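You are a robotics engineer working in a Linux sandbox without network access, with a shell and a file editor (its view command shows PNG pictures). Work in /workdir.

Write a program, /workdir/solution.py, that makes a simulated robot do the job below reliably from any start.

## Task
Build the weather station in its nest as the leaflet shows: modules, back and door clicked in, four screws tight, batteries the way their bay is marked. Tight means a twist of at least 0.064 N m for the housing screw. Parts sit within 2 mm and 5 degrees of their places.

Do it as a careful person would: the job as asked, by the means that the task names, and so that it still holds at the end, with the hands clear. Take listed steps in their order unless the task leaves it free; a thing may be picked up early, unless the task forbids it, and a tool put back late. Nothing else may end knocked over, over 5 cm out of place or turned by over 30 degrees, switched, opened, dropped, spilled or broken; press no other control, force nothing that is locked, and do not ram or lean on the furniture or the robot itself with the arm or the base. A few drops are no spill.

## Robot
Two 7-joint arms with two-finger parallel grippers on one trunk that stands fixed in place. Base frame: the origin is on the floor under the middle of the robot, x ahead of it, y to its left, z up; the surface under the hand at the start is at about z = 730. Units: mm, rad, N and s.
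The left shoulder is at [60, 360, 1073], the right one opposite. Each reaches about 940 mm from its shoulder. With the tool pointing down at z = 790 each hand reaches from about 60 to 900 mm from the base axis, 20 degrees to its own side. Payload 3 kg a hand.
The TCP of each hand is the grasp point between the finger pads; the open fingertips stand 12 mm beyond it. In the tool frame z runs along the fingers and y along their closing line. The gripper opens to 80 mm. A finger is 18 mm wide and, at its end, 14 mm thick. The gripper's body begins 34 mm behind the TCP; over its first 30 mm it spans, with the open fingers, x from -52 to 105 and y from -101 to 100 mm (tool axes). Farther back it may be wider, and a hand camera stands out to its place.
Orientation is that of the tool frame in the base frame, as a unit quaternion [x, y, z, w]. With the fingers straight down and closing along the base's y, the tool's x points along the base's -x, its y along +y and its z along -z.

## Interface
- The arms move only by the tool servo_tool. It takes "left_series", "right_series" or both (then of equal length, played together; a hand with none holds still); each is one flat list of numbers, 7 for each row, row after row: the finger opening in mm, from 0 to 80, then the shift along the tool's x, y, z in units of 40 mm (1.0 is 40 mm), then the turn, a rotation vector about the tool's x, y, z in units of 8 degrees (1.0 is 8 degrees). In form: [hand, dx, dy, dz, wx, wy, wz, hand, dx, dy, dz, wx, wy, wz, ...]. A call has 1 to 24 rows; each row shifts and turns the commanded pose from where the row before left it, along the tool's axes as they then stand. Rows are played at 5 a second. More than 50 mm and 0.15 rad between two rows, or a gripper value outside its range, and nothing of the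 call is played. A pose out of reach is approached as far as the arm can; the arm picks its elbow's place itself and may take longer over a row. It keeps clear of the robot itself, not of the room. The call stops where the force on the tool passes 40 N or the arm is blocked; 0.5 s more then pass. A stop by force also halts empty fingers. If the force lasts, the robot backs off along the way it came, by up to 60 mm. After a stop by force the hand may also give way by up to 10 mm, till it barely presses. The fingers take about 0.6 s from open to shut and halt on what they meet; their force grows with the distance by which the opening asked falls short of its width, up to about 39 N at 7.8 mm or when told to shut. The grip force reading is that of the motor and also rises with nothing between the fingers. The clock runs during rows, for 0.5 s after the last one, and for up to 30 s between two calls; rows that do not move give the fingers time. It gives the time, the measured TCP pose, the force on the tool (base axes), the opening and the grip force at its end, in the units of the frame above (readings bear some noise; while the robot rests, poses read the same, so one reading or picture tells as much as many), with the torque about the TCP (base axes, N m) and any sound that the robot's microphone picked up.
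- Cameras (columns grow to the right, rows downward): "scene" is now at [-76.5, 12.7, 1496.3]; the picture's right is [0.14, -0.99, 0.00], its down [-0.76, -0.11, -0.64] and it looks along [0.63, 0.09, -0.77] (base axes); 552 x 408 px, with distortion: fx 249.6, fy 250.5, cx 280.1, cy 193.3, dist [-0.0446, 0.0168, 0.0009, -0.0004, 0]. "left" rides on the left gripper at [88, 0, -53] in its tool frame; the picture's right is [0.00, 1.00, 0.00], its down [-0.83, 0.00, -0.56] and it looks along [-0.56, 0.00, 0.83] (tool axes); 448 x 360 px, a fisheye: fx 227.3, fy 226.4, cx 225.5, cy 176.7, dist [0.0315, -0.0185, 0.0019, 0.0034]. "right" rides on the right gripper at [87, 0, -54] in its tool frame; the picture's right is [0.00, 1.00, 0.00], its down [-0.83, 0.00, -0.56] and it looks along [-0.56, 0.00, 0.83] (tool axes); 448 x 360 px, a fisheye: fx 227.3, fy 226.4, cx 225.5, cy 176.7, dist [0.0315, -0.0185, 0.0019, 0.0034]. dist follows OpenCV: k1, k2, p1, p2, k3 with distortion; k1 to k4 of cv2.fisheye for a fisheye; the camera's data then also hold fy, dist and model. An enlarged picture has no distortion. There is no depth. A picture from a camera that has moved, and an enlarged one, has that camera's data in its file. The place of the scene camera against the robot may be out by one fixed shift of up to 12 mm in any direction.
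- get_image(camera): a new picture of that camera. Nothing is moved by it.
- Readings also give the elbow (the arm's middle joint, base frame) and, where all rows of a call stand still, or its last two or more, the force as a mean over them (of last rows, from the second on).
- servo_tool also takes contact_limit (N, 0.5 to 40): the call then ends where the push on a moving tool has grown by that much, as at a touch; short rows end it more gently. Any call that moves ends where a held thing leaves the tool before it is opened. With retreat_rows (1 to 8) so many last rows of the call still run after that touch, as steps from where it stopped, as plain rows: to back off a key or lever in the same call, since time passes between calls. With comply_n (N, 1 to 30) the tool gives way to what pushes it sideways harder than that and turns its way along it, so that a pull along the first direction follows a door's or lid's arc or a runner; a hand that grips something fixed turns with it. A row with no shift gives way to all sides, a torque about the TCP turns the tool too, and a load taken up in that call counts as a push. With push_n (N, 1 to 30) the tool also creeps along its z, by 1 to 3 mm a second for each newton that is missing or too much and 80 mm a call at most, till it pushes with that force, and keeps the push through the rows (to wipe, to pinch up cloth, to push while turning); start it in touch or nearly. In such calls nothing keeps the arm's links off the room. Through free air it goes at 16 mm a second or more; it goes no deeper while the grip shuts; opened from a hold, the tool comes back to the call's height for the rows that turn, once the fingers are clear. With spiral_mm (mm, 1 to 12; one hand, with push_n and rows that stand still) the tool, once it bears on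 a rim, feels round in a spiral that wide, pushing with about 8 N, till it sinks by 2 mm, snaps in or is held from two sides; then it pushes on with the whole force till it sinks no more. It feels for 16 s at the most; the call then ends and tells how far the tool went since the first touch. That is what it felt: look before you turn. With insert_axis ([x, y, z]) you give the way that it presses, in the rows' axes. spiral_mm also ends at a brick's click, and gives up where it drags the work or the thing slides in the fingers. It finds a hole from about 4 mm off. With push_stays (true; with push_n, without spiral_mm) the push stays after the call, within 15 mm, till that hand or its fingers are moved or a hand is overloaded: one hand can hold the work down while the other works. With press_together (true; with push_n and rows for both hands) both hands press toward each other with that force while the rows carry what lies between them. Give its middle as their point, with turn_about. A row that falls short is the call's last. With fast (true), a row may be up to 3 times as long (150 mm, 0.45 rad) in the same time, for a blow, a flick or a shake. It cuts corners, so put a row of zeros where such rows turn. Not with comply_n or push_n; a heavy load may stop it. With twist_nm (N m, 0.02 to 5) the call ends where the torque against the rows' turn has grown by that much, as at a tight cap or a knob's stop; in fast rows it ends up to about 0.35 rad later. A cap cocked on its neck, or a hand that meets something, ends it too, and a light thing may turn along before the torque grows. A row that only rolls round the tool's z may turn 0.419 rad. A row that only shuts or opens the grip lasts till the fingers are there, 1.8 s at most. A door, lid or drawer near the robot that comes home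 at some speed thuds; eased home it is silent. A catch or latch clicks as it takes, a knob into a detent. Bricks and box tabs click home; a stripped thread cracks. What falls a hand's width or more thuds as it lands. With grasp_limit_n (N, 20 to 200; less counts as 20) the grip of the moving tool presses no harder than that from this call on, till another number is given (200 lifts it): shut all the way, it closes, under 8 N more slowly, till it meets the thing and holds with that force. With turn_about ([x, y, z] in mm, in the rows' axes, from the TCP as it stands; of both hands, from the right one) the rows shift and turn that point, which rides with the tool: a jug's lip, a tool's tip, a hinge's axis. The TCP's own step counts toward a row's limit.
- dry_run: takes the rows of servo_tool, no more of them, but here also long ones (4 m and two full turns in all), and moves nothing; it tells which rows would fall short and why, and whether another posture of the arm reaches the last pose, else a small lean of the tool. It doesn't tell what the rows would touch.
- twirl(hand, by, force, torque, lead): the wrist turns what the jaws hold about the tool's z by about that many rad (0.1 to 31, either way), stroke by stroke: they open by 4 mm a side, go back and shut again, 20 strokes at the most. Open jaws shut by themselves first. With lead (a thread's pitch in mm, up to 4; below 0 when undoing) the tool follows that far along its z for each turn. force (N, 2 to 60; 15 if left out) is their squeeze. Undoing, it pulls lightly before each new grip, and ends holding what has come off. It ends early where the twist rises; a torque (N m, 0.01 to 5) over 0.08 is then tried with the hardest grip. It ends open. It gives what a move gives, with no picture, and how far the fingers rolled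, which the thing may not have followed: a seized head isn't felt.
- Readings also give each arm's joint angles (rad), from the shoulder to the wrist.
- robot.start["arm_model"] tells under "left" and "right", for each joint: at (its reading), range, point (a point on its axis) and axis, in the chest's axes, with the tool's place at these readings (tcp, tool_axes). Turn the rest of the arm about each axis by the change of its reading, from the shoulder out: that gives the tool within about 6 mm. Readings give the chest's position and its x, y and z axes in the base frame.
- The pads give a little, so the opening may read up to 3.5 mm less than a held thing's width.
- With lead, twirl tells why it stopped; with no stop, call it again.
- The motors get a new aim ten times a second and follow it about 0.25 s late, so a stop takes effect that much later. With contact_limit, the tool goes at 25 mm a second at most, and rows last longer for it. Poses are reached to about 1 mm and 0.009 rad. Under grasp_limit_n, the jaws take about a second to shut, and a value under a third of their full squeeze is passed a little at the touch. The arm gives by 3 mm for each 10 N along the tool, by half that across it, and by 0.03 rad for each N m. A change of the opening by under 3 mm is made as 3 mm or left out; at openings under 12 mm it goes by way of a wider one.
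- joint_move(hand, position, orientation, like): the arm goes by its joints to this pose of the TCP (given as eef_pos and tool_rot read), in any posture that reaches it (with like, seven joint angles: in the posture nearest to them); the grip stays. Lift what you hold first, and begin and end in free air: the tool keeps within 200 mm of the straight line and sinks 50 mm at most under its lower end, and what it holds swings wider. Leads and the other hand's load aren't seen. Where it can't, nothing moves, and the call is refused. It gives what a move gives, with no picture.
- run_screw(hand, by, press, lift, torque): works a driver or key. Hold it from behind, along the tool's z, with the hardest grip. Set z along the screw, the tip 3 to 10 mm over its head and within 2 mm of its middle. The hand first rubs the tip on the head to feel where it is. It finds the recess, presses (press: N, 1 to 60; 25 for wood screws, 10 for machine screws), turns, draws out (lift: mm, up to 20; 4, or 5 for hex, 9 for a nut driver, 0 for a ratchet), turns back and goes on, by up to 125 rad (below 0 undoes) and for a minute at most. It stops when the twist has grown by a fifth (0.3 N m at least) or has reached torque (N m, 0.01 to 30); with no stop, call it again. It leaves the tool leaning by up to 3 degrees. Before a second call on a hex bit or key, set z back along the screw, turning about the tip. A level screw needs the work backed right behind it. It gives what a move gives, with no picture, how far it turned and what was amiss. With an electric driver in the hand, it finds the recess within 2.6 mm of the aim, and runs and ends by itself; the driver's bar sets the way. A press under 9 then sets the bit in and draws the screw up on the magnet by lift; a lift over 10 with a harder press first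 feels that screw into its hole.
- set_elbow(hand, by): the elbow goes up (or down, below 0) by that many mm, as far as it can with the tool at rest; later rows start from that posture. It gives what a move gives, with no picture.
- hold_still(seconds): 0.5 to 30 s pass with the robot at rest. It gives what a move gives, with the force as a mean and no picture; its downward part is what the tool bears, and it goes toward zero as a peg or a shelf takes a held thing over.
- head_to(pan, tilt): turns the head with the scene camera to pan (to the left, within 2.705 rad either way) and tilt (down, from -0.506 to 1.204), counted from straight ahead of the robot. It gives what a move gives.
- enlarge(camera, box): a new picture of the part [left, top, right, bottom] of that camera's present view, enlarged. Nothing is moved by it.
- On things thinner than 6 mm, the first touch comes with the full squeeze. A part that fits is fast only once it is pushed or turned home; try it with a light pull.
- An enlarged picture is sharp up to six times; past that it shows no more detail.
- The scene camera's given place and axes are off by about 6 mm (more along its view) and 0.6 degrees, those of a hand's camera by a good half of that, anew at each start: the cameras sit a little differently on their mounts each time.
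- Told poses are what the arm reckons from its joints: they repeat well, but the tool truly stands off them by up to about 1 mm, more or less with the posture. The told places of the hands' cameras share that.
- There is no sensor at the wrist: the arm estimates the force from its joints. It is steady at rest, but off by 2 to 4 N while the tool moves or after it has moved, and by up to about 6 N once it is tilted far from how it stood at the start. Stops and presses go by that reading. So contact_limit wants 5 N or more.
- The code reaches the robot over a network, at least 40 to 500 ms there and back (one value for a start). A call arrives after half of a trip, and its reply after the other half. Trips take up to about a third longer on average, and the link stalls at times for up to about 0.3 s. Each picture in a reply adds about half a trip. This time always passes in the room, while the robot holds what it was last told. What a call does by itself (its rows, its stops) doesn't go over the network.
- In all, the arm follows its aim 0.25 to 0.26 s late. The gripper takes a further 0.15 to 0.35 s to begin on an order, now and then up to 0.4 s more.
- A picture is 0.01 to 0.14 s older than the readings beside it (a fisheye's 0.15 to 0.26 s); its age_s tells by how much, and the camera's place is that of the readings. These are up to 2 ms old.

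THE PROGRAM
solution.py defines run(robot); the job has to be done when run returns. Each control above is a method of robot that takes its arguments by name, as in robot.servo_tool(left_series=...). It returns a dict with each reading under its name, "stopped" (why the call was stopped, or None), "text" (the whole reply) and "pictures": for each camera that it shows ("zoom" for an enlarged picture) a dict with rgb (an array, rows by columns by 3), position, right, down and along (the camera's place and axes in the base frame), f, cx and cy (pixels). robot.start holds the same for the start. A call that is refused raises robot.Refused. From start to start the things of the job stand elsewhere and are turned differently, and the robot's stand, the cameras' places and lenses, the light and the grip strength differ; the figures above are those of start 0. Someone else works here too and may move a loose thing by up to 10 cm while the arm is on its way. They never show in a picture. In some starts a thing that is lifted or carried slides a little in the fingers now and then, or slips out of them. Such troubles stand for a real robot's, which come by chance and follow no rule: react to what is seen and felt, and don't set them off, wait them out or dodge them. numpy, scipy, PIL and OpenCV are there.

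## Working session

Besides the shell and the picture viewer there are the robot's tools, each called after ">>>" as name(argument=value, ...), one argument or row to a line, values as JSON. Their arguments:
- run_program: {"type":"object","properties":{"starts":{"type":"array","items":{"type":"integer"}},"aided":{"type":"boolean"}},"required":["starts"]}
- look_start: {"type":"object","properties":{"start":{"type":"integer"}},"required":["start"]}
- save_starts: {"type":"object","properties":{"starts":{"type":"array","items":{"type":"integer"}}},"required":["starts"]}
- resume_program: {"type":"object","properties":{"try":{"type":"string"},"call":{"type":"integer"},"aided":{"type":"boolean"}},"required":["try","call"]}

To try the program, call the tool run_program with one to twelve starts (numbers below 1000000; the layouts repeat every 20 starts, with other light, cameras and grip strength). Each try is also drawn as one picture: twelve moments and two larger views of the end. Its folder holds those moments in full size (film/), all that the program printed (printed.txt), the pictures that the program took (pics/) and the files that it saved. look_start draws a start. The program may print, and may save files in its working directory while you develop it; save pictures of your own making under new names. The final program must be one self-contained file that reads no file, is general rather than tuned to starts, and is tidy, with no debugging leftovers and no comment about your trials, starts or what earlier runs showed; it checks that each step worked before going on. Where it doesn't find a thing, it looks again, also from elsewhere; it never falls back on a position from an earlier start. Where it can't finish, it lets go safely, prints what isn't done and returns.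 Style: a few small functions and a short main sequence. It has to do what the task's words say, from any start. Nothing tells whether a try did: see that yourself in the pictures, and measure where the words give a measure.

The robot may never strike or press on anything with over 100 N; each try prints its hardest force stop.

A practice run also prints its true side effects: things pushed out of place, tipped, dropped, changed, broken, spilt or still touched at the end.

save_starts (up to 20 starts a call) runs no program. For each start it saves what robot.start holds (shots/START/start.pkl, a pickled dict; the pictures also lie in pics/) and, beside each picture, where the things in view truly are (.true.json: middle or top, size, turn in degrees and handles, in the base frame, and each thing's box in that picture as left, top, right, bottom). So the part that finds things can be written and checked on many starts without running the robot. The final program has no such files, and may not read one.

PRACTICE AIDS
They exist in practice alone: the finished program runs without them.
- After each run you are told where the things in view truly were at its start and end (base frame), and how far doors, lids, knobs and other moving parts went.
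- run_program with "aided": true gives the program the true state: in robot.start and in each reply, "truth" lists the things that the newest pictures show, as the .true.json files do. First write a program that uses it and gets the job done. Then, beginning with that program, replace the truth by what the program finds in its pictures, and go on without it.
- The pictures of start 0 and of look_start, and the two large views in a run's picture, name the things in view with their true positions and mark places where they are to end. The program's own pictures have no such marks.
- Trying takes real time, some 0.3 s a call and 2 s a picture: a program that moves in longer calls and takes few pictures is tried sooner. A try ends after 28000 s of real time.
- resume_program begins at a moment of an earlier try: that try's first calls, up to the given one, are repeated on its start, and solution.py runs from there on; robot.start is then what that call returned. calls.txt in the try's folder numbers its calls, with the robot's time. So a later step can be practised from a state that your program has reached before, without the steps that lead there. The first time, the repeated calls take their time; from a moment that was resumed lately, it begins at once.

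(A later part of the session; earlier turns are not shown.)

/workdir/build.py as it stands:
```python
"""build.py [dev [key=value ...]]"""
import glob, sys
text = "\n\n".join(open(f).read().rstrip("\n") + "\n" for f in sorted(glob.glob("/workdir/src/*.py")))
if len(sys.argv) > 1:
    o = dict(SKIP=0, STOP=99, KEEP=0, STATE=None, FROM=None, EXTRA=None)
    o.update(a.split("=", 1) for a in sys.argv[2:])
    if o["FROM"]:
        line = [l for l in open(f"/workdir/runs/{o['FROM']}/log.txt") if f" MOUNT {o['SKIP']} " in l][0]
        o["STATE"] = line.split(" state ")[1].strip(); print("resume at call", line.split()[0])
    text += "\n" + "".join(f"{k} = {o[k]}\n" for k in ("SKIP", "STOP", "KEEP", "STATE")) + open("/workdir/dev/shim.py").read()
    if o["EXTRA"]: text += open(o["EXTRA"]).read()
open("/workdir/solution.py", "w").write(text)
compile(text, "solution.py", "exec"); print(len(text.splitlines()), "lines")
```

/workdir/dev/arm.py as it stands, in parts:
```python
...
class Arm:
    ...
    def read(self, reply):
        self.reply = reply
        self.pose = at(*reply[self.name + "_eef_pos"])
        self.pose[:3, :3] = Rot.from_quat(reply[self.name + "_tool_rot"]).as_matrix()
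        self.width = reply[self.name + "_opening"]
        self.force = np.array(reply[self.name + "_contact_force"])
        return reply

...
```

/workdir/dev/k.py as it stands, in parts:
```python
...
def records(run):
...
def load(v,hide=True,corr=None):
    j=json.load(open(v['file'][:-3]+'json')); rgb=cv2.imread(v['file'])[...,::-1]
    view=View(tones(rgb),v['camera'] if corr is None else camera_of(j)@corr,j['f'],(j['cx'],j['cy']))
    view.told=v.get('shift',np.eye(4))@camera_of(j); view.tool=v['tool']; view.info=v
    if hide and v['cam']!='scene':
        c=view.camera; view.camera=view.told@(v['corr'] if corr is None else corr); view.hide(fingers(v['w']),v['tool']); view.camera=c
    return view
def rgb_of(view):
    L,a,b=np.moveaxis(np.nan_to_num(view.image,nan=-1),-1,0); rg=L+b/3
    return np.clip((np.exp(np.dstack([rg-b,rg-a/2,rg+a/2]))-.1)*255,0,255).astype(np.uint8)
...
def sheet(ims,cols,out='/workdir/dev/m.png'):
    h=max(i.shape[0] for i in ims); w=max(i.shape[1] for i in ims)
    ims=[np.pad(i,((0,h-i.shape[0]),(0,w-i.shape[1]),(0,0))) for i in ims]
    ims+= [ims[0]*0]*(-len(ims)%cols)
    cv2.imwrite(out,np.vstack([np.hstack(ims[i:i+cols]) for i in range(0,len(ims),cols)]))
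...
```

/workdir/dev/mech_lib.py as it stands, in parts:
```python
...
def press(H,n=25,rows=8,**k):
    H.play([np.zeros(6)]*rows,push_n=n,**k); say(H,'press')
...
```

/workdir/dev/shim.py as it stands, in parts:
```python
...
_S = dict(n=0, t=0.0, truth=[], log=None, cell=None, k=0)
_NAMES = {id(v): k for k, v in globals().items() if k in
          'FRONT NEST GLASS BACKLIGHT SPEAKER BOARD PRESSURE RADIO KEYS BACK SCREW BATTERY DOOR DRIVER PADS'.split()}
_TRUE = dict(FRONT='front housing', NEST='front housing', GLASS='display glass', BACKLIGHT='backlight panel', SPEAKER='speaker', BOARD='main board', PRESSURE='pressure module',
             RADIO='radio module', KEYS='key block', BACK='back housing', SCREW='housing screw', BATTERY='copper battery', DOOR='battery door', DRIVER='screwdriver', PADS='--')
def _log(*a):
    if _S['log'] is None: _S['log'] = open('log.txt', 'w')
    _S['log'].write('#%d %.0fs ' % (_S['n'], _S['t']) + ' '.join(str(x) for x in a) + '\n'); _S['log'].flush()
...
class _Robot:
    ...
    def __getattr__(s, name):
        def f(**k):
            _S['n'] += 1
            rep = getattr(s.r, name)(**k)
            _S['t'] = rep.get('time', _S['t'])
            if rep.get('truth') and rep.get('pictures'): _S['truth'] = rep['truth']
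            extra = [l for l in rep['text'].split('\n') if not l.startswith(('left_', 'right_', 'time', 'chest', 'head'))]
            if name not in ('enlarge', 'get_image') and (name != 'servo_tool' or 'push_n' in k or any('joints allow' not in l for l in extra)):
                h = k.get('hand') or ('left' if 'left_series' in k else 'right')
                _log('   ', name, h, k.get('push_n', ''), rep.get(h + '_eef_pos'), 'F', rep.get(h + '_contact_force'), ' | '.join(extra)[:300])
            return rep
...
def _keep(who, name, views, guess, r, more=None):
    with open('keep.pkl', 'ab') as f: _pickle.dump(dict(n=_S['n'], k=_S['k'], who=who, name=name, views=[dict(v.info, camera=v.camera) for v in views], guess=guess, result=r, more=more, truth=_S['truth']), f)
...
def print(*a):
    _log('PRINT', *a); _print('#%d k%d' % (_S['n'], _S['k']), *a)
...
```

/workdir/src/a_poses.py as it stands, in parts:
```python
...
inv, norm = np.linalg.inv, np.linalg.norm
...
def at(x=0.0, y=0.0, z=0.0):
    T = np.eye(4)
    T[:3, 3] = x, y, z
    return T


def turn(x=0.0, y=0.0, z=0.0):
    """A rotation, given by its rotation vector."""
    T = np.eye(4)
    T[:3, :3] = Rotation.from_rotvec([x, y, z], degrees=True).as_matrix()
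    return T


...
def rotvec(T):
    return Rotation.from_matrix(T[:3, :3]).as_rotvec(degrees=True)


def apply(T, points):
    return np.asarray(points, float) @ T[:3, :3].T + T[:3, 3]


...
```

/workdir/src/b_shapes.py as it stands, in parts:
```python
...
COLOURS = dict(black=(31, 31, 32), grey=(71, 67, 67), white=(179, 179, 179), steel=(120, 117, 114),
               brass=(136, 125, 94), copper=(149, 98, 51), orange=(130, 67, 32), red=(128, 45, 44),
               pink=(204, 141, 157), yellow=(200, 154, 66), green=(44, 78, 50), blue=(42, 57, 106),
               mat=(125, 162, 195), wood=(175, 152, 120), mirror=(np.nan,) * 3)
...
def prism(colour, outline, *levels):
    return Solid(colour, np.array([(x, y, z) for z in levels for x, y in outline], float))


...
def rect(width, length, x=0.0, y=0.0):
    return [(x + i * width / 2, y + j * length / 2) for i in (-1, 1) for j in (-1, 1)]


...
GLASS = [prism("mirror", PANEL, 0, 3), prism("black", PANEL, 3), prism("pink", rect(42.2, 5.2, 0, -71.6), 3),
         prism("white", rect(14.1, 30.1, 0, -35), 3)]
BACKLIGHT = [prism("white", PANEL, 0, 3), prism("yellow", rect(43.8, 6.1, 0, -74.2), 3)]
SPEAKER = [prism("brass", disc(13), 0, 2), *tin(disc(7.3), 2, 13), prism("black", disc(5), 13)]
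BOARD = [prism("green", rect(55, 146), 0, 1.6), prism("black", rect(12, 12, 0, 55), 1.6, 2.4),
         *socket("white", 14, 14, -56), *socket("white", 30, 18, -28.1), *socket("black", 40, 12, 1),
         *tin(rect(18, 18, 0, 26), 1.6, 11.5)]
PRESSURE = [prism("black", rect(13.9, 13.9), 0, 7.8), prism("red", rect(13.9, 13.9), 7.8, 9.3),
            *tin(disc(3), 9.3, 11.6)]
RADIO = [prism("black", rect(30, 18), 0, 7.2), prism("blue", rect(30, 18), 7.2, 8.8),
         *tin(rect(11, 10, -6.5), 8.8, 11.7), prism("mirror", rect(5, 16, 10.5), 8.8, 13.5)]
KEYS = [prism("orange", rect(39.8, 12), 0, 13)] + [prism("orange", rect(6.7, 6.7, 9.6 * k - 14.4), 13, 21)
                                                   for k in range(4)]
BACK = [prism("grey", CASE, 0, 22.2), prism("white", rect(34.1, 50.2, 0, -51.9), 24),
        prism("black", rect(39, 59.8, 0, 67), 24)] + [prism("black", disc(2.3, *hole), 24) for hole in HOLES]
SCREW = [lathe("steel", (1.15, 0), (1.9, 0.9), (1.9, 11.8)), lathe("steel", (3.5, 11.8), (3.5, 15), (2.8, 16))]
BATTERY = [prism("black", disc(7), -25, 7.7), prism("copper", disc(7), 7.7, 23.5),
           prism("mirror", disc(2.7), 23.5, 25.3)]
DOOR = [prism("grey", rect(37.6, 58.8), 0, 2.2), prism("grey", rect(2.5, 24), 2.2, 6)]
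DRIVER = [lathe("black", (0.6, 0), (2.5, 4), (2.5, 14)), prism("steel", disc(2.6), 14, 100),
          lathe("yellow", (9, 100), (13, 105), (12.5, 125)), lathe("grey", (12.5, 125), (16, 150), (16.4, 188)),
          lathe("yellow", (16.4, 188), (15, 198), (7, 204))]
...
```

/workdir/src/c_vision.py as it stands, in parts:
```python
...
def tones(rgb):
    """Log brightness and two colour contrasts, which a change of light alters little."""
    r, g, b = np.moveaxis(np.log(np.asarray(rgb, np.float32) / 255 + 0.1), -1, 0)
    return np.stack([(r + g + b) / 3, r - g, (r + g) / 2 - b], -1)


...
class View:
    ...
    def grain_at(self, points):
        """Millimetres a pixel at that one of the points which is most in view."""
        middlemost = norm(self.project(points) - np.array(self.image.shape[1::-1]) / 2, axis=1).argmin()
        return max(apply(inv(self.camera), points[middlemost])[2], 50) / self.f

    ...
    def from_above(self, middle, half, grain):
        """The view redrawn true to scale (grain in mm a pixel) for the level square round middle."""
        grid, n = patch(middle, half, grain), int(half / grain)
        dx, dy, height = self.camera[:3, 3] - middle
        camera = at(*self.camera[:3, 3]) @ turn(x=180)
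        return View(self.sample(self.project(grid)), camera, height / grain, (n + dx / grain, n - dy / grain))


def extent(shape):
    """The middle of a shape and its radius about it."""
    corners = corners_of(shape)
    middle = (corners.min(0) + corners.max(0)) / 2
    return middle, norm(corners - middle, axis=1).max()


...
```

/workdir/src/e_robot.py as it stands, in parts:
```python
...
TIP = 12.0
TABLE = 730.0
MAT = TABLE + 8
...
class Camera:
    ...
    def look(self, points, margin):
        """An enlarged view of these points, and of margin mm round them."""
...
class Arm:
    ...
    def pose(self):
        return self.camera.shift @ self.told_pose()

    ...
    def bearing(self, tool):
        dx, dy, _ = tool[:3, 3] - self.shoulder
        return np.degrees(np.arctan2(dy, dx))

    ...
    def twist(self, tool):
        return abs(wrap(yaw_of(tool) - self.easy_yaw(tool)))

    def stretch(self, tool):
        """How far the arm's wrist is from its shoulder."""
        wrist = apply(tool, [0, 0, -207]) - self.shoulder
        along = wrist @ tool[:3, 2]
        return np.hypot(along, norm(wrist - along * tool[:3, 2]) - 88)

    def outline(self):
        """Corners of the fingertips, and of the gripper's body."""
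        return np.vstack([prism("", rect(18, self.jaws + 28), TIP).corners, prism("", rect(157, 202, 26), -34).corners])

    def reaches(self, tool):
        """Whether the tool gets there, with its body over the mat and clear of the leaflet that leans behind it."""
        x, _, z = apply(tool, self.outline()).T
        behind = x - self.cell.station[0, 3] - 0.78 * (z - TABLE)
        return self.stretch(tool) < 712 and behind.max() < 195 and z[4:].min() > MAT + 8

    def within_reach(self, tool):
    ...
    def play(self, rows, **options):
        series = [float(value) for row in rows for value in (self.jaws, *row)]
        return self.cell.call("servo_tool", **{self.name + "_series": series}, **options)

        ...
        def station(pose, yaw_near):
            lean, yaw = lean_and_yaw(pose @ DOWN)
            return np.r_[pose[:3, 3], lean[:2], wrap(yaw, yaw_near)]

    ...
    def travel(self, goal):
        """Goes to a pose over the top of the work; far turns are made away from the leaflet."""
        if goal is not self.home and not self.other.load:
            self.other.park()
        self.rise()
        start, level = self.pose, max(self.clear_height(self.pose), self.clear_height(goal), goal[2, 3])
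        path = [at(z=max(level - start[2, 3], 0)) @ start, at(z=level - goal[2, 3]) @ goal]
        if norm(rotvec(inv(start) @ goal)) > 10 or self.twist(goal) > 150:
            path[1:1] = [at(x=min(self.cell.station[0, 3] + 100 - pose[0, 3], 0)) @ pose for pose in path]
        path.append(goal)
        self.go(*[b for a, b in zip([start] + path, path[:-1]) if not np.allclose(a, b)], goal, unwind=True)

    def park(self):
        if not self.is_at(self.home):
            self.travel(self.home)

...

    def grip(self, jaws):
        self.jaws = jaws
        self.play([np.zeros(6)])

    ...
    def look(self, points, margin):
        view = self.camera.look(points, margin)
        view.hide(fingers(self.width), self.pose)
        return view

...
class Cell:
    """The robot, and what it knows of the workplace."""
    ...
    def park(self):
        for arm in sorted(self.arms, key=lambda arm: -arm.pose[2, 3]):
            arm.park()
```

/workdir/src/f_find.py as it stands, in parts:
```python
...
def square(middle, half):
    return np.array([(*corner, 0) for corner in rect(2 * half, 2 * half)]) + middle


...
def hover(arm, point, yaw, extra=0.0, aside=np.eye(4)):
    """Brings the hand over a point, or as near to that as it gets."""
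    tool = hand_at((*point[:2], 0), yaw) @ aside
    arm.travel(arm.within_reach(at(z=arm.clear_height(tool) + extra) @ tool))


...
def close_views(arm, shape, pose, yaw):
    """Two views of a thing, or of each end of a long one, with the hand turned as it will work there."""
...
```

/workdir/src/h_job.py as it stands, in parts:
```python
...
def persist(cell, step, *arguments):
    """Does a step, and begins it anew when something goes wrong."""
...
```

```bash
cd /workdir && df -h /workdir | tail -1 && du -sh runs && python3 - <<'E'
import re
p='src/e_robot.py'; s=open(p).read()
s=s.replace('''        """Corners of the fingertips, and of the gripper's body."""
        return np.vstack([prism("", rect(18, self.jaws + 28), TIP).corners, prism("", rect(157, 202, 26), -34).corners])

    def reaches(self, tool):
        """Whether the tool gets there, with its body over the mat and clear of the leaflet that leans behind it."""
        x, _, z = apply(tool, self.outline()).T
        behind = x - self.cell.station[0, 3] - 0.78 * (z - TABLE)
        return self.stretch(tool) < 712 and behind.max() < 195 and z[4:].min() > MAT + 8
''','''        """Corners of the fingertips, then points round the gripper's body."""
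        body = rect(104, 202) + rect(104, 70) + rect(50, 60, 80)
        return np.vstack([prism("", rect(18, self.jaws + 28), TIP).corners, prism("", body, -34).corners])

    def reaches(self, tool):
        """Whether the tool gets there, clear of the mat, and of the leaflet and the tall boxes behind the mat."""
        x, y, z = (apply(tool, self.outline()) - (*self.cell.station[:2, 3], TABLE)).T
        room = np.minimum(195 + 0.78 * z, 212 + np.maximum(y + 405, 0))
        return self.stretch(tool) < 712 and (x < room).all() and z[4:].min() > 16
''')
s=s.replace('''        if norm(rotvec(inv(start) @ goal)) > 10 or self.twist(goal) > 150:
            path[1:1] = [at(x=min(self.cell.station[0, 3] + 100 - pose[0, 3], 0)) @ pose for pose in path]''','''        if norm(rotvec(inv(start) @ goal)) > 10 or norm((goal - start)[:2, 3]) > 80 or self.twist(goal) > 150:
            path[1:1] = [at(x=min(self.cell.station[0, 3] + 95 - pose[0, 3], 0)) @ pose for pose in path]''')
s=s.replace('''"""Goes to a pose over the top of the work; far turns are made away from the leaflet."""''','''"""Goes to a pose over the top of the work; far moves and turns are made away from what stands behind it."""''')
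s=s.replace('''    def grip(self, jaws):''','''    def press(self):
        """Pushes harder by steps till a catch clicks, easing off whatever would drag the work sideways."""
        start, clicks = self.pose, self.cell.clicks
        for options in [dict(push_n=force) for force in (8, 14, 20, 25, 30, 30)] + [{}, {}]:
            if self.cell.clicks == clicks:
                force = np.array(self.cell.reply[self.name + "_contact_force"])
                dx, dy, _ = ((start - self.pose)[:3, 3] + 0.15 * force) @ start[:3, :3]
                self.play([np.array([dx, dy, 0 if options else 1.2, 0, 0, 0]) / 40] + [np.zeros(6)] * 5, **options)

    def grip(self, jaws):''')
open(p,'w').write(s)
p='dev/shim.py'; s=open(p).read()
s=s.replace("any('joints allow' not in l for l in extra)","any('joints allow' not in l and 'stops so far' not in l for l in extra)")
s=s.replace("' | '.join(extra)[:300])","' | '.join(l for l in extra if 'joints allow' not in l)[:300])")
open(p,'w').write(s)
E
grep -m2 "stops so far" runs/046_start4/log.txt | cut -c1-250
cat > dev/gather2.py <<'E'
def _run(robot):
    cell = Cell(robot); persist(cell, get_bearings); cell.park()
    _log('MOUNT', 0, 'state', repr([T.round(6).tolist() for T in [cell.station] + [T for c in (cell.head, cell.arms[0].camera, cell.arms[1].camera) for T in (c.shift, c.correction, c.mount)]]))
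    things = {}
    for margin in (26, 125):
        for tile in [apply(cell.station, (x, y, -7)) for y in (0, -220, 220, -440, 440) for x in (-110, 110)]:
            v = cell.head.look(square(tile, 115 + margin), 0); _keep('tile', margin, [v], tile, cell.station)
            for t in _S['truth']: things[t['name'], tuple(np.round(np.array(t['centre']) / 3))] = t
    _keep('things', '', [], None, list(things.values()))
    parts = [glass, backlight, speaker, board, keys, radio, pressure, back, screw, battery, door, driver]
    todo = [(p, t) for p in parts for t in things.values() if _TRUE[_NAMES[id(p.shape)]] in t['name'] and 'rest' not in t['name']]
    todo.sort(key=lambda e: e[1]['centre'][1])
    for part, t in todo:
        spot = np.array(t['centre'], float); name = _NAMES[id(part.shape)]
        arm = min(cell.arms, key=lambda arm: norm(spot - arm.shoulder))
        try:
            hover(arm, spot, arm.bearing(at(*spot)), 90)
            _keep('over', name, [arm.look(square(spot, 115 + extent(part.shape)[1]), 0)], spot, t)
            if extent(part.shape)[1] < 45:
                _keep('close', name, close_views(arm, part.shape, at(*spot - extent(part.shape)[0]), arm.bearing(at(*spot))), spot, t)
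            elif part is driver:
                _keep('close', name, close_views(arm, part.shape, at(*spot) @ turn(z=t['yaw'] + 90) @ turn(x=90) @ at(z=-102), arm.bearing(at(*spot))), spot, t)
        except Trouble as e: print(name, e)
    cell.park()
E
python3 build.py dev EXTRA=dev/gather2.py
```

```text
/dev/vda        252G  3.1G   79G   4% /
1.5G	runs
#756 1191s     servo_tool right  [834.1, -470.0, 839.2] F [-6.4, 1.5, 1.9] right joints allow a turn about the tool's z of: [2.094, -3.84] | stops so far: 1, the hardest at 152 N | stopped in row 4 (right hand): the force on the tool passed its limit
#757 1196s     servo_tool right  [381.8, -520.5, 954.4] F [-2.1, -0.1, 0.3] right joints allow a turn about the tool's z of: [3.84, -3.491] | stops so far: 1, the hardest at 152 N
1372 lines
```

>>> run_program(
  starts=[100,101,102,104,105,106,108,110,111,117],
  aided=true,
)

```text
start 100: the program ran to its end; ended at 215 s after 179 calls; force stops 0; side effects: none; picture: runs/050_start100/film.png
truly, at the start (base frame, mm): display glass middle [466.0, 350.0, 747.0], turned -90.0 degrees; backlight panel middle [550.0, 350.0, 747.0], turned -90.0 degrees; speaker middle [563.0, -278.0, 745.0], turned -109.0 degrees; main board middle [668.0, -195.0, 752.0], turned -90.0 degrees; key block middle [606.0, -220.0, 749.0], turned 24.0 degrees; radio module middle [673.0, -63.0, 745.0], turned -158.0 degrees; pressure module middle [626.0, -79.0, 744.0], turned 35.0 degrees; station back housing middle [668.0, 355.0, 750.0], turned -90.0 degrees; housing screw middle [468.0, 201.0, 750.0], turned -90.0 degrees; housing screw middle [461.0, -21.0, 741.0], turned 53.0 degrees; housing screw middle [472.0, 28.0, 741.0], turned 149.0 degrees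; housing screw middle [484.0, -34.0, 741.0], turned 178.0 degrees; battery door middle [483.0, -160.0, 749.0], turned -90.0 degrees; black and copper battery middle [477.0, -90.0, 745.0], turned 124.0 degrees; black and copper battery middle [619.0, -320.0, 745.0], turned 78.0 degrees; circuit board rest middle [668.0, -195.0, 742.0], turned -90.0 degrees
truly, at the end (base frame, mm): display glass middle [466.0, 350.0, 747.0], turned -90.0 degrees; backlight panel middle [550.0, 350.0, 747.0], turned -90.0 degrees; speaker middle [563.0, -278.0, 745.0], turned -109.0 degrees; main board middle [668.0, -195.0, 752.0], turned -90.0 degrees; key block middle [606.0, -220.0, 749.0], turned 24.0 degrees; radio module middle [673.0, -63.0, 745.0], turned -158.0 degrees; pressure module middle [626.0, -79.0, 744.0], turned 35.0 degrees; station back housing middle [668.0, 355.0, 750.0], turned -90.0 degrees; housing screw middle [468.0, 201.0, 750.0], turned -90.0 degrees; battery door middle [483.0, -160.0, 749.0], turned -90.0 degrees; black and copper battery middle [477.0, -90.0, 745.0], turned 124.0 degrees; black and copper battery middle [619.0, -320.0, 745.0], turned 78.0 degrees; glass rest middle [508.0, 350.0, 742.0], turned -90.0 degrees; shield roof middle [645.0, 548.0, 738.0], turned -90.0 degrees; battery cradle middle [473.0, -265.0, 742.0], turned -90.0 degrees; blue plug middle [624.0, -400.0, 736.0], turned 0.0 degrees
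#179 k0 real 221 s, cpu 4 s, sim 215 s

start 101: the program ran to its end; ended at 267 s after 179 calls; force stops 0; side effects: none; picture: runs/050_start101/film.png
truly, at the start (base frame, mm): display glass middle [516.0, 350.0, 747.0], turned -90.0 degrees; backlight panel middle [600.0, 350.0, 747.0], turned -90.0 degrees; speaker middle [590.0, -265.0, 745.0], turned 125.0 degrees; main board middle [718.0, -195.0, 752.0], turned -90.0 degrees; key block middle [623.0, -225.0, 749.0], turned -90.0 degrees; radio module middle [516.0, -68.0, 745.0], turned 117.0 degrees; pressure module middle [794.0, -195.0, 737.0], turned 163.0 degrees; station back housing middle [718.0, 355.0, 750.0], turned -90.0 degrees; battery door middle [533.0, -160.0, 749.0], turned -90.0 degrees; black and copper battery middle [603.0, -329.0, 745.0], turned 155.0 degrees; black and copper battery middle [725.0, -62.0, 745.0], turned 65.0 degrees; cover rest middle [533.0, -160.0, 742.0], turned -90.0 degrees; battery cradle middle [523.0, -265.0, 742.0], turned -90.0 degrees; screw rack middle [518.0, 150.0, 743.0], turned 0.0 degrees; glass rest middle [558.0, 350.0, 742.0], turned -90.0 degrees; station front housing middle [618.0, 75.0, 761.0], turned -90.0 degrees
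truly, at the end (base frame, mm): display glass middle [516.0, 350.0, 747.0], turned -90.0 degrees; backlight panel middle [600.0, 350.0, 747.0], turned -90.0 degrees; speaker middle [590.0, -265.0, 745.0], turned 125.0 degrees; main board middle [718.0, -195.0, 752.0], turned -90.0 degrees; key block middle [623.0, -225.0, 749.0], turned -90.0 degrees; radio module middle [516.0, -68.0, 745.0], turned 117.0 degrees; pressure module middle [794.0, -195.0, 737.0], turned 163.0 degrees; station back housing middle [718.0, 355.0, 750.0], turned -90.0 degrees; housing screw middle [518.0, 201.0, 750.0], turned -90.0 degrees; housing screw middle [518.0, 167.0, 750.0], turned -90.0 degrees; housing screw middle [545.0, 82.0, 741.0], turned 90.0 degrees; battery door middle [533.0, -160.0, 749.0], turned -90.0 degrees; black and copper battery middle [603.0, -329.0, 745.0], turned 155.0 degrees; black and copper battery middle [725.0, -62.0, 745.0], turned 65.0 degrees; glass rest middle [558.0, 350.0, 742.0], turned -90.0 degrees; battery cradle middle [523.0, -265.0, 742.0], turned -90.0 degrees
#179 k0 real 260 s, cpu 4 s, sim 267 s

start 102: the program ran to its end; ended at 211 s after 179 calls; force stops 0; side effects: none; picture: runs/050_start102/film.png
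truly, at the start (base frame, mm): display glass middle [416.0, 300.0, 747.0], turned -90.0 degrees; backlight panel middle [500.0, 300.0, 747.0], turned -90.0 degrees; speaker middle [506.0, -340.0, 745.0], turned 28.0 degrees; main board middle [618.0, -245.0, 752.0], turned -90.0 degrees; key block middle [531.0, -260.0, 749.0], turned -80.0 degrees; radio module middle [406.0, -400.0, 741.0], turned 6.0 degrees; pressure module middle [374.0, -392.0, 737.0], turned -179.0 degrees; station back housing middle [670.0, 335.0, 747.0], turned 8.0 degrees; housing screw middle [436.0, -50.0, 741.0], turned 97.0 degrees; housing screw middle [418.0, 117.0, 750.0], turned -90.0 degrees; housing screw middle [442.0, 31.0, 741.0], turned 162.0 degrees; housing screw middle [411.0, -52.0, 741.0], turned -157.0 degrees; battery door middle [433.0, -210.0, 749.0], turned -90.0 degrees; black and copper battery middle [665.0, -108.0, 745.0], turned 3.0 degrees; black and copper battery middle [355.0, -204.0, 745.0], turned -46.0 degrees; circuit board rest middle [618.0, -245.0, 742.0], turned -90.0 degrees
truly, at the end (base frame, mm): display glass middle [416.0, 300.0, 747.0], turned -90.0 degrees; backlight panel middle [500.0, 300.0, 747.0], turned -90.0 degrees; speaker middle [506.0, -340.0, 745.0], turned 28.0 degrees; main board middle [618.0, -245.0, 752.0], turned -90.0 degrees; key block middle [531.0, -260.0, 749.0], turned -80.0 degrees; radio module middle [406.0, -400.0, 741.0], turned 5.0 degrees; pressure module middle [374.0, -392.0, 737.0], turned -179.0 degrees; station back housing middle [670.0, 335.0, 747.0], turned 8.0 degrees; housing screw middle [436.0, -50.0, 741.0], turned 97.0 degrees; housing screw middle [418.0, 117.0, 750.0], turned -90.0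 degrees; housing screw middle [442.0, 31.0, 741.0], turned 162.0 degrees; housing screw middle [411.0, -52.0, 741.0], turned -157.0 degrees; battery door middle [433.0, -210.0, 749.0], turned -90.0 degrees; black and copper battery middle [665.0, -108.0, 745.0], turned 3.0 degrees; black and copper battery middle [355.0, -204.0, 745.0], turned -46.0 degrees; battery cradle middle [423.0, -315.0, 742.0], turned -90.0 degrees
#179 k0 real 228 s, cpu 4 s, sim 211 s

start 104: the program ran to its end; ended at 241 s after 179 calls; force stops 0; side effects: none; picture: runs/050_start104/film.png
truly, at the start (base frame, mm): display glass middle [566.0, 250.0, 747.0], turned -90.0 degrees; backlight panel middle [650.0, 250.0, 747.0], turned -90.0 degrees; speaker middle [673.0, -385.0, 745.0], turned -90.0 degrees; main board middle [768.0, -295.0, 752.0], turned -90.0 degrees; key block middle [644.0, -337.0, 749.0], turned -179.0 degrees; radio module middle [799.0, -1.0, 745.0], turned -24.0 degrees; pressure module middle [781.0, -404.0, 744.0], turned 37.0 degrees; station back housing middle [768.0, 255.0, 750.0], turned -90.0 degrees; housing screw middle [575.0, -119.0, 741.0], turned 160.0 degrees; housing screw middle [556.0, -33.0, 741.0], turned -139.0 degrees; housing screw middle [571.0, -85.0, 741.0], turned 108.0 degrees; housing screw middle [554.0, -55.0, 741.0], turned 147.0 degrees; battery door middle [583.0, -260.0, 749.0], turned -90.0 degrees; black and copper battery middle [706.0, -259.0, 745.0], turned 107.0 degrees; black and copper battery middle [584.0, -423.0, 745.0], turned 148.0 degrees; glass rest middle [608.0, 250.0, 742.0], turned -90.0 degrees
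truly, at the end (base frame, mm): display glass middle [566.0, 250.0, 747.0], turned -90.0 degrees; backlight panel middle [650.0, 250.0, 747.0], turned -90.0 degrees; speaker middle [673.0, -385.0, 745.0], turned -90.0 degrees; main board middle [768.0, -295.0, 752.0], turned -90.0 degrees; key block middle [644.0, -337.0, 749.0], turned -179.0 degrees; radio module middle [799.0, -1.0, 745.0], turned -25.0 degrees; pressure module middle [781.0, -404.0, 744.0], turned 37.0 degrees; station back housing middle [768.0, 255.0, 750.0], turned -90.0 degrees; housing screw middle [575.0, -119.0, 741.0], turned 160.0 degrees; housing screw middle [556.0, -33.0, 741.0], turned -139.0 degrees; housing screw middle [571.0, -85.0, 741.0], turned 108.0 degrees; housing screw middle [554.0, -55.0, 741.0], turned 147.0 degrees; battery door middle [583.0, -260.0, 749.0], turned -90.0 degrees; black and copper battery middle [706.0, -259.0, 745.0], turned 107.0 degrees; black and copper battery middle [584.0, -423.0, 745.0], turned 148.0 degrees; battery cradle middle [573.0, -365.0, 742.0], turned -90.0 degrees
#179 k0 real 243 s, cpu 4 s, sim 241 s

start 105: the program ran to its end; ended at 247 s after 180 calls; force stops 0; side effects: none; picture: runs/050_start105/film.png
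truly, at the start (base frame, mm): display glass middle [566.0, 200.0, 747.0], turned -90.0 degrees; backlight panel middle [650.0, 200.0, 747.0], turned -90.0 degrees; speaker middle [701.0, -419.0, 745.0], turned 100.0 degrees; main board middle [768.0, -345.0, 752.0], turned -90.0 degrees; key block middle [673.0, -375.0, 749.0], turned -90.0 degrees; radio module middle [806.0, -80.0, 745.0], turned -81.0 degrees; pressure module middle [630.0, -497.0, 736.0], turned -70.0 degrees; station back housing middle [830.0, 264.0, 748.0], turned 176.0 degrees; battery door middle [583.0, -310.0, 749.0], turned -90.0 degrees; black and copper battery middle [633.0, -320.0, 745.0], turned -115.0 degrees; black and copper battery middle [524.0, -315.0, 745.0], turned 122.0 degrees; screw rack middle [568.0, 0.0, 743.0], turned 0.0 degrees; cross screwdriver middle [518.0, -160.0, 753.0], turned -90.0 degrees; cover rest middle [583.0, -310.0, 742.0], turned -90.0 degrees; glass rest middle [608.0, 200.0, 742.0], turned -90.0 degrees; battery cradle middle [573.0, -415.0, 742.0], turned -90.0 degrees
truly, at the end (base frame, mm): display glass middle [566.0, 200.0, 747.0], turned -90.0 degrees; backlight panel middle [650.0, 200.0, 747.0], turned -90.0 degrees; speaker middle [701.0, -419.0, 745.0], turned 100.0 degrees; main board middle [768.0, -345.0, 752.0], turned -90.0 degrees; key block middle [673.0, -375.0, 749.0], turned -90.0 degrees; radio module middle [806.0, -80.0, 745.0], turned -81.0 degrees; pressure module middle [630.0, -497.0, 736.0], turned -70.0 degrees; station back housing middle [830.0, 264.0, 748.0], turned 176.0 degrees; battery door middle [583.0, -310.0, 749.0], turned -90.0 degrees; black and copper battery middle [633.0, -320.0, 745.0],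 turned -115.0 degrees; black and copper battery middle [524.0, -315.0, 745.0], turned 122.0 degrees; battery cradle middle [573.0, -415.0, 742.0], turned -90.0 degrees; cover rest middle [583.0, -310.0, 742.0], turned -90.0 degrees; blue plug middle [724.0, -550.0, 736.0], turned 0.0 degrees; spacer middle [734.0, 500.0, 743.0], turned -90.0 degrees; shield roof middle [745.0, 398.0, 738.0], turned -90.0 degrees
#180 k0 real 249 s, cpu 4 s, sim 247 s

start 106: the program ran to its end; ended at 274 s after 179 calls; force stops 0; side effects: none; picture: runs/050_start106/film.png
truly, at the start (base frame, mm): display glass middle [516.0, 250.0, 747.0], turned -90.0 degrees; backlight panel middle [600.0, 250.0, 747.0], turned -90.0 degrees; speaker middle [646.0, -362.0, 745.0], turned 107.0 degrees; main board middle [718.0, -295.0, 752.0], turned -90.0 degrees; key block middle [602.0, -357.0, 749.0], turned -32.0 degrees; radio module middle [785.0, -270.0, 743.0], turned 140.0 degrees; pressure module middle [430.0, -394.0, 744.0], turned 147.0 degrees; station back housing middle [718.0, 255.0, 750.0], turned -90.0 degrees; housing screw middle [509.0, -146.0, 741.0], turned 136.0 degrees; housing screw middle [535.0, -136.0, 741.0], turned -154.0 degrees; housing screw middle [507.0, -70.0, 741.0], turned -119.0 degrees; battery door middle [533.0, -260.0, 749.0], turned -90.0 degrees; black and copper battery middle [734.0, -152.0, 745.0], turned -158.0 degrees; black and copper battery middle [577.0, -465.0, 737.0], turned 128.0 degrees; screw rack middle [518.0, 50.0, 743.0], turned 0.0 degrees; station front housing middle [618.0, -25.0, 761.0], turned -90.0 degrees
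truly, at the end (base frame, mm): display glass middle [516.0, 250.0, 747.0], turned -90.0 degrees; backlight panel middle [600.0, 250.0, 747.0], turned -90.0 degrees; speaker middle [646.0, -362.0, 745.0], turned 107.0 degrees; main board middle [718.0, -295.0, 752.0], turned -90.0 degrees; key block middle [602.0, -357.0, 749.0], turned -32.0 degrees; radio module middle [785.0, -270.0, 743.0], turned 140.0 degrees; pressure module middle [430.0, -394.0, 744.0], turned 147.0 degrees; station back housing middle [718.0, 255.0, 750.0], turned -90.0 degrees; housing screw middle [518.0, 101.0, 750.0], turned -90.0 degrees; housing screw middle [509.0, -146.0, 741.0], turned 136.0 degrees; housing screw middle [535.0, -136.0, 741.0], turned -154.0 degrees; housing screw middle [507.0, -70.0, 741.0], turned -119.0 degrees; battery door middle [533.0, -260.0, 749.0], turned -90.0 degrees; black and copper battery middle [734.0, -152.0, 745.0], turned -158.0 degrees; black and copper battery middle [577.0, -465.0, 737.0], turned 128.0 degrees; battery cradle middle [523.0, -365.0, 742.0], turned -90.0 degrees
#179 k0 real 265 s, cpu 4 s, sim 274 s

start 108: the program ran to its end; ended at 252 s after 179 calls; force stops 0; side effects: none; picture: runs/050_start108/film.png
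truly, at the start (base frame, mm): display glass middle [566.0, 200.0, 747.0], turned -90.0 degrees; backlight panel middle [650.0, 200.0, 747.0], turned -90.0 degrees; speaker middle [702.0, -443.0, 745.0], turned -71.0 degrees; main board middle [768.0, -345.0, 752.0], turned -90.0 degrees; key block middle [644.0, -380.0, 749.0], turned -76.0 degrees; radio module middle [799.0, -105.0, 745.0], turned 54.0 degrees; pressure module middle [506.0, -499.0, 737.0], turned 100.0 degrees; station back housing middle [768.0, 205.0, 750.0], turned -90.0 degrees; battery door middle [583.0, -310.0, 749.0], turned -90.0 degrees; black and copper battery middle [509.0, -356.0, 745.0], turned -130.0 degrees; black and copper battery middle [711.0, -389.0, 745.0], turned -88.0 degrees; screw rack middle [568.0, 0.0, 743.0], turned 0.0 degrees; cross screwdriver middle [518.0, -160.0, 753.0], turned -90.0 degrees; station front housing middle [668.0, -75.0, 761.0], turned -90.0 degrees; light blue kit board middle [648.0, -75.0, 734.0], turned -90.0 degrees; assembly nest middle [668.0, -75.0, 746.0], turned -90.0 degrees
truly, at the end (base frame, mm): display glass middle [566.0, 200.0, 747.0], turned -90.0 degrees; backlight panel middle [650.0, 200.0, 747.0], turned -90.0 degrees; speaker middle [702.0, -443.0, 745.0], turned -71.0 degrees; main board middle [768.0, -345.0, 752.0], turned -90.0 degrees; key block middle [642.0, -380.0, 749.0], turned -77.0 degrees; radio module middle [799.0, -105.0, 745.0], turned 54.0 degrees; pressure module middle [506.0, -499.0, 737.0], turned 100.0 degrees; station back housing middle [768.0, 205.0, 750.0], turned -90.0 degrees; housing screw middle [568.0, 51.0, 750.0], turned -90.0 degrees; housing screw middle [582.0, -95.0, 741.0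], turned -90.0 degrees; housing screw middle [568.0, -17.0, 750.0], turned -90.0 degrees; battery door middle [583.0, -310.0, 749.0], turned -90.0 degrees; black and copper battery middle [509.0, -356.0, 745.0], turned -130.0 degrees; black and copper battery middle [650.0, -331.0, 745.0], turned -71.0 degrees; battery cradle middle [573.0, -415.0, 742.0], turned -90.0 degrees; cover rest middle [583.0, -310.0, 742.0], turned -90.0 degrees
#179 k0 real 264 s, cpu 4 s, sim 252 s

start 110: the program ran to its end; ended at 270 s after 179 calls; force stops 0; side effects: none; picture: runs/050_start110/film.png
truly, at the start (base frame, mm): display glass middle [516.0, 200.0, 747.0], turned -90.0 degrees; backlight panel middle [600.0, 200.0, 747.0], turned -90.0 degrees; speaker middle [638.0, -421.0, 745.0], turned 41.0 degrees; main board middle [718.0, -345.0, 752.0], turned -90.0 degrees; key block middle [623.0, -375.0, 749.0], turned -90.0 degrees; radio module middle [640.0, -478.0, 745.0], turned 89.0 degrees; pressure module middle [735.0, -178.0, 744.0], turned -56.0 degrees; station back housing middle [718.0, 205.0, 750.0], turned -90.0 degrees; housing screw middle [529.0, -196.0, 741.0], turned -114.0 degrees; housing screw middle [539.0, -103.0, 741.0], turned -126.0 degrees; battery door middle [533.0, -310.0, 749.0], turned -90.0 degrees; black and copper battery middle [455.0, -294.0, 745.0], turned 8.0 degrees; black and copper battery middle [583.0, -474.0, 745.0], turned 163.0 degrees; battery cradle middle [523.0, -415.0, 742.0], turned -90.0 degrees; cover rest middle [533.0, -310.0, 742.0], turned -90.0 degrees; station front housing middle [618.0, -75.0, 761.0], turned -90.0 degrees
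truly, at the end (base frame, mm): display glass middle [516.0, 200.0, 747.0], turned -90.0 degrees; backlight panel middle [600.0, 200.0, 747.0], turned -90.0 degrees; speaker middle [638.0, -421.0, 745.0], turned 41.0 degrees; main board middle [718.0, -345.0, 752.0], turned -90.0 degrees; key block middle [623.0, -375.0, 749.0], turned -90.0 degrees; radio module middle [640.0, -478.0, 745.0], turned 89.0 degrees; pressure module middle [735.0, -178.0, 744.0], turned -56.0 degrees; station back housing middle [718.0, 205.0, 750.0], turned -90.0 degrees; housing screw middle [518.0, 51.0, 750.0], turned -90.0 degrees; housing screw middle [528.0, -196.0, 741.0], turned -169.0 degrees; housing screw middle [518.0, -17.0, 750.0], turned -90.0 degrees; housing screw middle [539.0, -103.0, 741.0], turned -71.0 degrees; battery door middle [533.0, -310.0, 749.0], turned -90.0 degrees; black and copper battery middle [455.0, -294.0, 745.0], turned 8.0 degrees; black and copper battery middle [583.0, -474.0, 745.0], turned 163.0 degrees; battery cradle middle [523.0, -415.0, 742.0], turned -90.0 degrees
#179 k0 real 254 s, cpu 4 s, sim 270 s

start 111: the program ran to its end; ended at 211 s after 179 calls; force stops 0; side effects: none; picture: runs/050_start111/film.png
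truly, at the start (base frame, mm): display glass middle [516.0, 350.0, 747.0], turned -90.0 degrees; backlight panel middle [600.0, 350.0, 747.0], turned -90.0 degrees; speaker middle [561.0, -217.0, 745.0], turned 8.0 degrees; main board middle [718.0, -195.0, 752.0], turned -90.0 degrees; key block middle [642.0, -266.0, 749.0], turned -128.0 degrees; radio module middle [443.0, -173.0, 745.0], turned 69.0 degrees; pressure module middle [531.0, -105.0, 744.0], turned -27.0 degrees; station back housing middle [718.0, 355.0, 750.0], turned -90.0 degrees; housing screw middle [535.0, 17.0, 741.0], turned -150.0 degrees; housing screw middle [517.0, 52.0, 741.0], turned 174.0 degrees; battery door middle [533.0, -160.0, 749.0], turned -90.0 degrees; black and copper battery middle [554.0, -348.0, 742.0], turned 61.0 degrees; black and copper battery middle [700.0, -307.0, 745.0], turned 67.0 degrees; glass rest middle [558.0, 350.0, 742.0], turned -90.0 degrees; screw rack middle [518.0, 150.0, 743.0], turned 0.0 degrees; cover rest middle [533.0, -160.0, 742.0], turned -90.0 degrees
truly, at the end (base frame, mm): display glass middle [516.0, 350.0, 747.0], turned -90.0 degrees; backlight panel middle [600.0, 350.0, 747.0], turned -90.0 degrees; speaker middle [561.0, -217.0, 745.0], turned 8.0 degrees; main board middle [718.0, -195.0, 752.0], turned -90.0 degrees; key block middle [642.0, -266.0, 749.0], turned -128.0 degrees; radio module middle [443.0, -173.0, 745.0], turned 69.0 degrees; pressure module middle [531.0, -105.0, 744.0], turned -27.0 degrees; station back housing middle [718.0, 355.0, 750.0], turned -90.0 degrees; housing screw middle [535.0, 17.0, 741.0], turned -150.0 degrees; housing screw middle [518.0, 167.0, 750.0], turned -90.0 degrees; housing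 screw middle [543.0, 83.0, 741.0], turned -150.0 degrees; housing screw middle [517.0, 52.0, 741.0], turned 174.0 degrees; battery door middle [533.0, -160.0, 749.0], turned -90.0 degrees; black and copper battery middle [554.0, -349.0, 742.0], turned 61.0 degrees; black and copper battery middle [700.0, -307.0, 745.0], turned 67.0 degrees; glass rest middle [558.0, 350.0, 742.0], turned -90.0 degrees
#179 k0 real 233 s, cpu 4 s, sim 211 s

start 117: the program ran to its end; ended at 220 s after 179 calls; force stops 0; side effects: none; picture: runs/050_start117/film.png
truly, at the start (base frame, mm): display glass middle [516.0, 400.0, 747.0], turned -90.0 degrees; backlight panel middle [600.0, 400.0, 747.0], turned -90.0 degrees; speaker middle [623.0, -235.0, 745.0], turned -90.0 degrees; main board middle [718.0, -145.0, 752.0], turned -90.0 degrees; key block middle [603.0, -191.0, 749.0], turned -126.0 degrees; radio module middle [724.0, 158.0, 745.0], turned 54.0 degrees; pressure module middle [547.0, -29.0, 744.0], turned -121.0 degrees; station back housing middle [718.0, 405.0, 750.0], turned -90.0 degrees; housing screw middle [516.0, 54.0, 741.0], turned -67.0 degrees; battery door middle [533.0, -110.0, 749.0], turned -90.0 degrees; black and copper battery middle [466.0, -246.0, 745.0], turned 132.0 degrees; black and copper battery middle [465.0, -142.0, 745.0], turned 108.0 degrees; glass rest middle [558.0, 400.0, 742.0], turned -90.0 degrees; cover rest middle [533.0, -110.0, 742.0], turned -90.0 degrees; battery cradle middle [523.0, -215.0, 742.0], turned -90.0 degrees; screw rack middle [518.0, 200.0, 743.0], turned 0.0 degrees
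truly, at the end (base frame, mm): display glass middle [516.0, 400.0, 747.0], turned -90.0 degrees; backlight panel middle [600.0, 400.0, 747.0], turned -90.0 degrees; speaker middle [623.0, -235.0, 745.0], turned -90.0 degrees; main board middle [718.0, -145.0, 752.0], turned -90.0 degrees; key block middle [603.0, -191.0, 749.0], turned -126.0 degrees; radio module middle [724.0, 158.0, 745.0], turned 54.0 degrees; pressure module middle [547.0, -29.0, 744.0], turned -121.0 degrees; station back housing middle [718.0, 405.0, 750.0], turned -90.0 degrees; housing screw middle [516.0, 54.0, 741.0], turned -67.0 degrees; housing screw middle [544.0, 207.0, 741.0], turned -92.0 degrees; battery door middle [533.0, -110.0, 749.0], turned -90.0 degrees; black and copper battery middle [466.0, -246.0, 745.0], turned 132.0 degrees; black and copper battery middle [465.0, -142.0, 745.0], turned 108.0 degrees; glass rest middle [558.0, 400.0, 742.0], turned -90.0 degrees; shield roof middle [695.0, 598.0, 738.0], turned -90.0 degrees; battery cradle middle [523.0, -215.0, 742.0], turned -90.0 degrees
#179 k0 real 241 s, cpu 4 s, sim 220 s
```

```bash
cd /workdir/dev && cat > s0.py <<'E'
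from k import *
STARTS=[100,101,102,104,105,106,108,110,111,117]
REC={s:records(f'050_start{s}') for s in STARTS}
NAMES=dict(GLASS=glass,BACKLIGHT=backlight,SPEAKER=speaker,BOARD=board,KEYS=keys,RADIO=radio,PRESSURE=pressure,BACK=back,SCREW=screw,BATTERY=battery,DOOR=door,DRIVER=driver)
TRUE=dict(GLASS='display glass',BACKLIGHT='backlight panel',SPEAKER='speaker',BOARD='main board',PRESSURE='pressure module',RADIO='radio module',KEYS='key block',BACK='back housing',SCREW='housing screw',BATTERY='copper battery',DOOR='battery door',DRIVER='screwdriver')
def things(s): return [r for r in REC[s] if r['who']=='things'][0]['more']
def station(s): return [r for r in REC[s] if r['who']=='tile'][0]['result']
E
python3 - <<'E'
from s0 import *
print('nominal',tones(COLOURS['mat']))
for s in STARTS:
    out={}
    for r in REC[s]:
        if r['who'] in('tile','over','close'):
            for v in r['views']:
                rgb=cv2.imread(v['file'])[::3,::3,::-1].reshape(-1,3); t=tones(rgb)
                m=(t[:,2]<-.08)&(t[:,1]<-.03)&(t[:,0]>-.9)
                if m.mean()>.3: out.setdefault((v['cam'],r['who']),[]).append(np.r_[np.median(t[m],0),np.median(rgb[m],0)])
    print(s,' | '.join('%s %s %s sd%.2f'%(k[0][0]+k[1][0],np.median(v,0)[:3],np.median(v,0)[3:].astype(int),np.std(v,0)[0]) for k,v in sorted(out.items()) if k[1]!='close'))
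E
grep -h "calibrate\|level\|PRINT Try" ../runs/050_start*/log.txt | awk '{print $3,$4,$5,$6,$7,$8,$9,$10,$11,$12}' | grep -v calib | tr '\n' ' ' | sed 's/  */ /g' | cut -c1-900; grep -h "get_bearings" ../runs/050_start*/log.txt | awk '{print $6}' | tr '\n' ' '
```

```text
nominal [-0.33 -0.22 -0.27]
100 lo [-0.49 -0.17 -0.2 ] [109 134 153] sd0.04 | ro [-0.39 -0.17 -0.2 ] [122 151 173] sd0.04 | st [-0.36 -0.17 -0.22] [126 156 182] sd0.04
101 lo [-0.28 -0.19 -0.24] [137 171 202] sd0.04 | ro [-0.25 -0.2  -0.25] [140 177 210] sd0.05 | st [-0.24 -0.21 -0.26] [139 179 212] sd0.04
102 lo [-0.22 -0.15 -0.2 ] [153 181 208] sd0.01 | ro [-0.33 -0.19 -0.23] [130 161 188] sd0.03 | st [-0.19 -0.19 -0.21] [153 190 218] sd0.06
104 lo [-0.36 -0.22 -0.26] [122 157 185] sd0.00 | ro [-0.43 -0.19 -0.23] [115 143 168] sd0.06 | st [-0.28 -0.23 -0.27] [131 171 204] sd0.03
105 lo [-0.4  -0.16 -0.18] [124 149 166] sd0.03 | ro [-0.32 -0.19 -0.21] [133 165 188] sd0.04 | st [-0.25 -0.2  -0.22] [141 178 204] sd0.03
106 lo [-0.26 -0.22 -0.27] [137 174 209] sd0.05 | ro [-0.21 -0.23 -0.28] [141 185 225] sd0.04 | st [-0.19 -0.21 -0.26] [148 189 224] sd0.05
108 lo [-0.42 -0.23 -0.27] [111 147 173] sd0.03 | ro [-0.43 -0.24 -0.28] [108 146 175] sd0.03 | st [-0.49 -0.22 -0.26] [103 134 160] sd0.02
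110 lo [-0.55 -0.21 -0.29] [ 95 123 153] sd0.04 | ro [-0.52 -0.23 -0.31] [ 97 128 159] sd0.04 | st [-0.39 -0.21 -0.28] [116 148 182] sd0.03
111 lo [-0.35 -0.16 -0.18] [130 157 177] sd0.03 | ro [-0.23 -0.18 -0.22] [146 180 211] sd0.04 | st [-0.07 -0.21 -0.23] [173 219 253] sd0.04
117 lo [-0.51 -0.21 -0.27] [101 131 159] sd0.04 | ro [-0.38 -0.2  -0.24] [119 153 180] sd0.04 | st [-0.42 -0.23 -0.27] [110 147 175] sd0.04
level -0.05078599370744996 level -0.25710174058610846 level -0.18632454606688498 level 0.8478420876128894 level -0.18369920252519023 level 0.6850148451208042 level -0.2711822525052412 level -0.17086619890142174 level -0.09596277919683871 level -0.02197653125369925 level -0.3008184519100041 level 0.8408754154629605 level 0.011412463014721652 level -0.2021121831922983 level -0.0514722756579431 level -0.06902571061289109 level -0.2018727722326048 level -0.12398660080282298 level -0.010732006525586257 level 0.01932109892641165 
q0.77 q0.80 q0.80 q0.76 q0.80 q0.73 q0.79 q0.77 q0.79 q0.80 q0.80 q0.84 q0.79 q0.82 q0.79 q0.80 q0.78 q0.78 q0.79 q0.74 
```

```bash
cd /workdir/dev && python3 - <<'E'
from s0 import *
ims=[]
for s in STARTS[::2]+[111]:
    tiles=[r for r in REC[s] if r['who']=='tile' and r['name']==26]
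    for name in ('SPEAKER','KEYS','RADIO','PRESSURE','SCREW','SCREW','BATTERY','DOOR'):
        T=[t for t in things(s) if TRUE[name] in t['name']]
        t=T[-1] if ims and len(ims)%8==5 else T[0]
        c=np.array(t['centre']); r=min(tiles,key=lambda r:abs(r['guess']-c)[:2].max())
        v=load(r['views'][0]).from_above(c,36,.45); ims.append(rgb_of(v))
sheet(ims,8)
print(load(tiles[0]['views'][0]).image.shape,[ (round(load(r['views'][0]).grain_at(r['guess'][None]),2)) for r in tiles])
E
```

```text
Traceback (most recent call last):
  File "<stdin>", line 6, in <module>
TypeError: 'NoneType' object is not iterable
```

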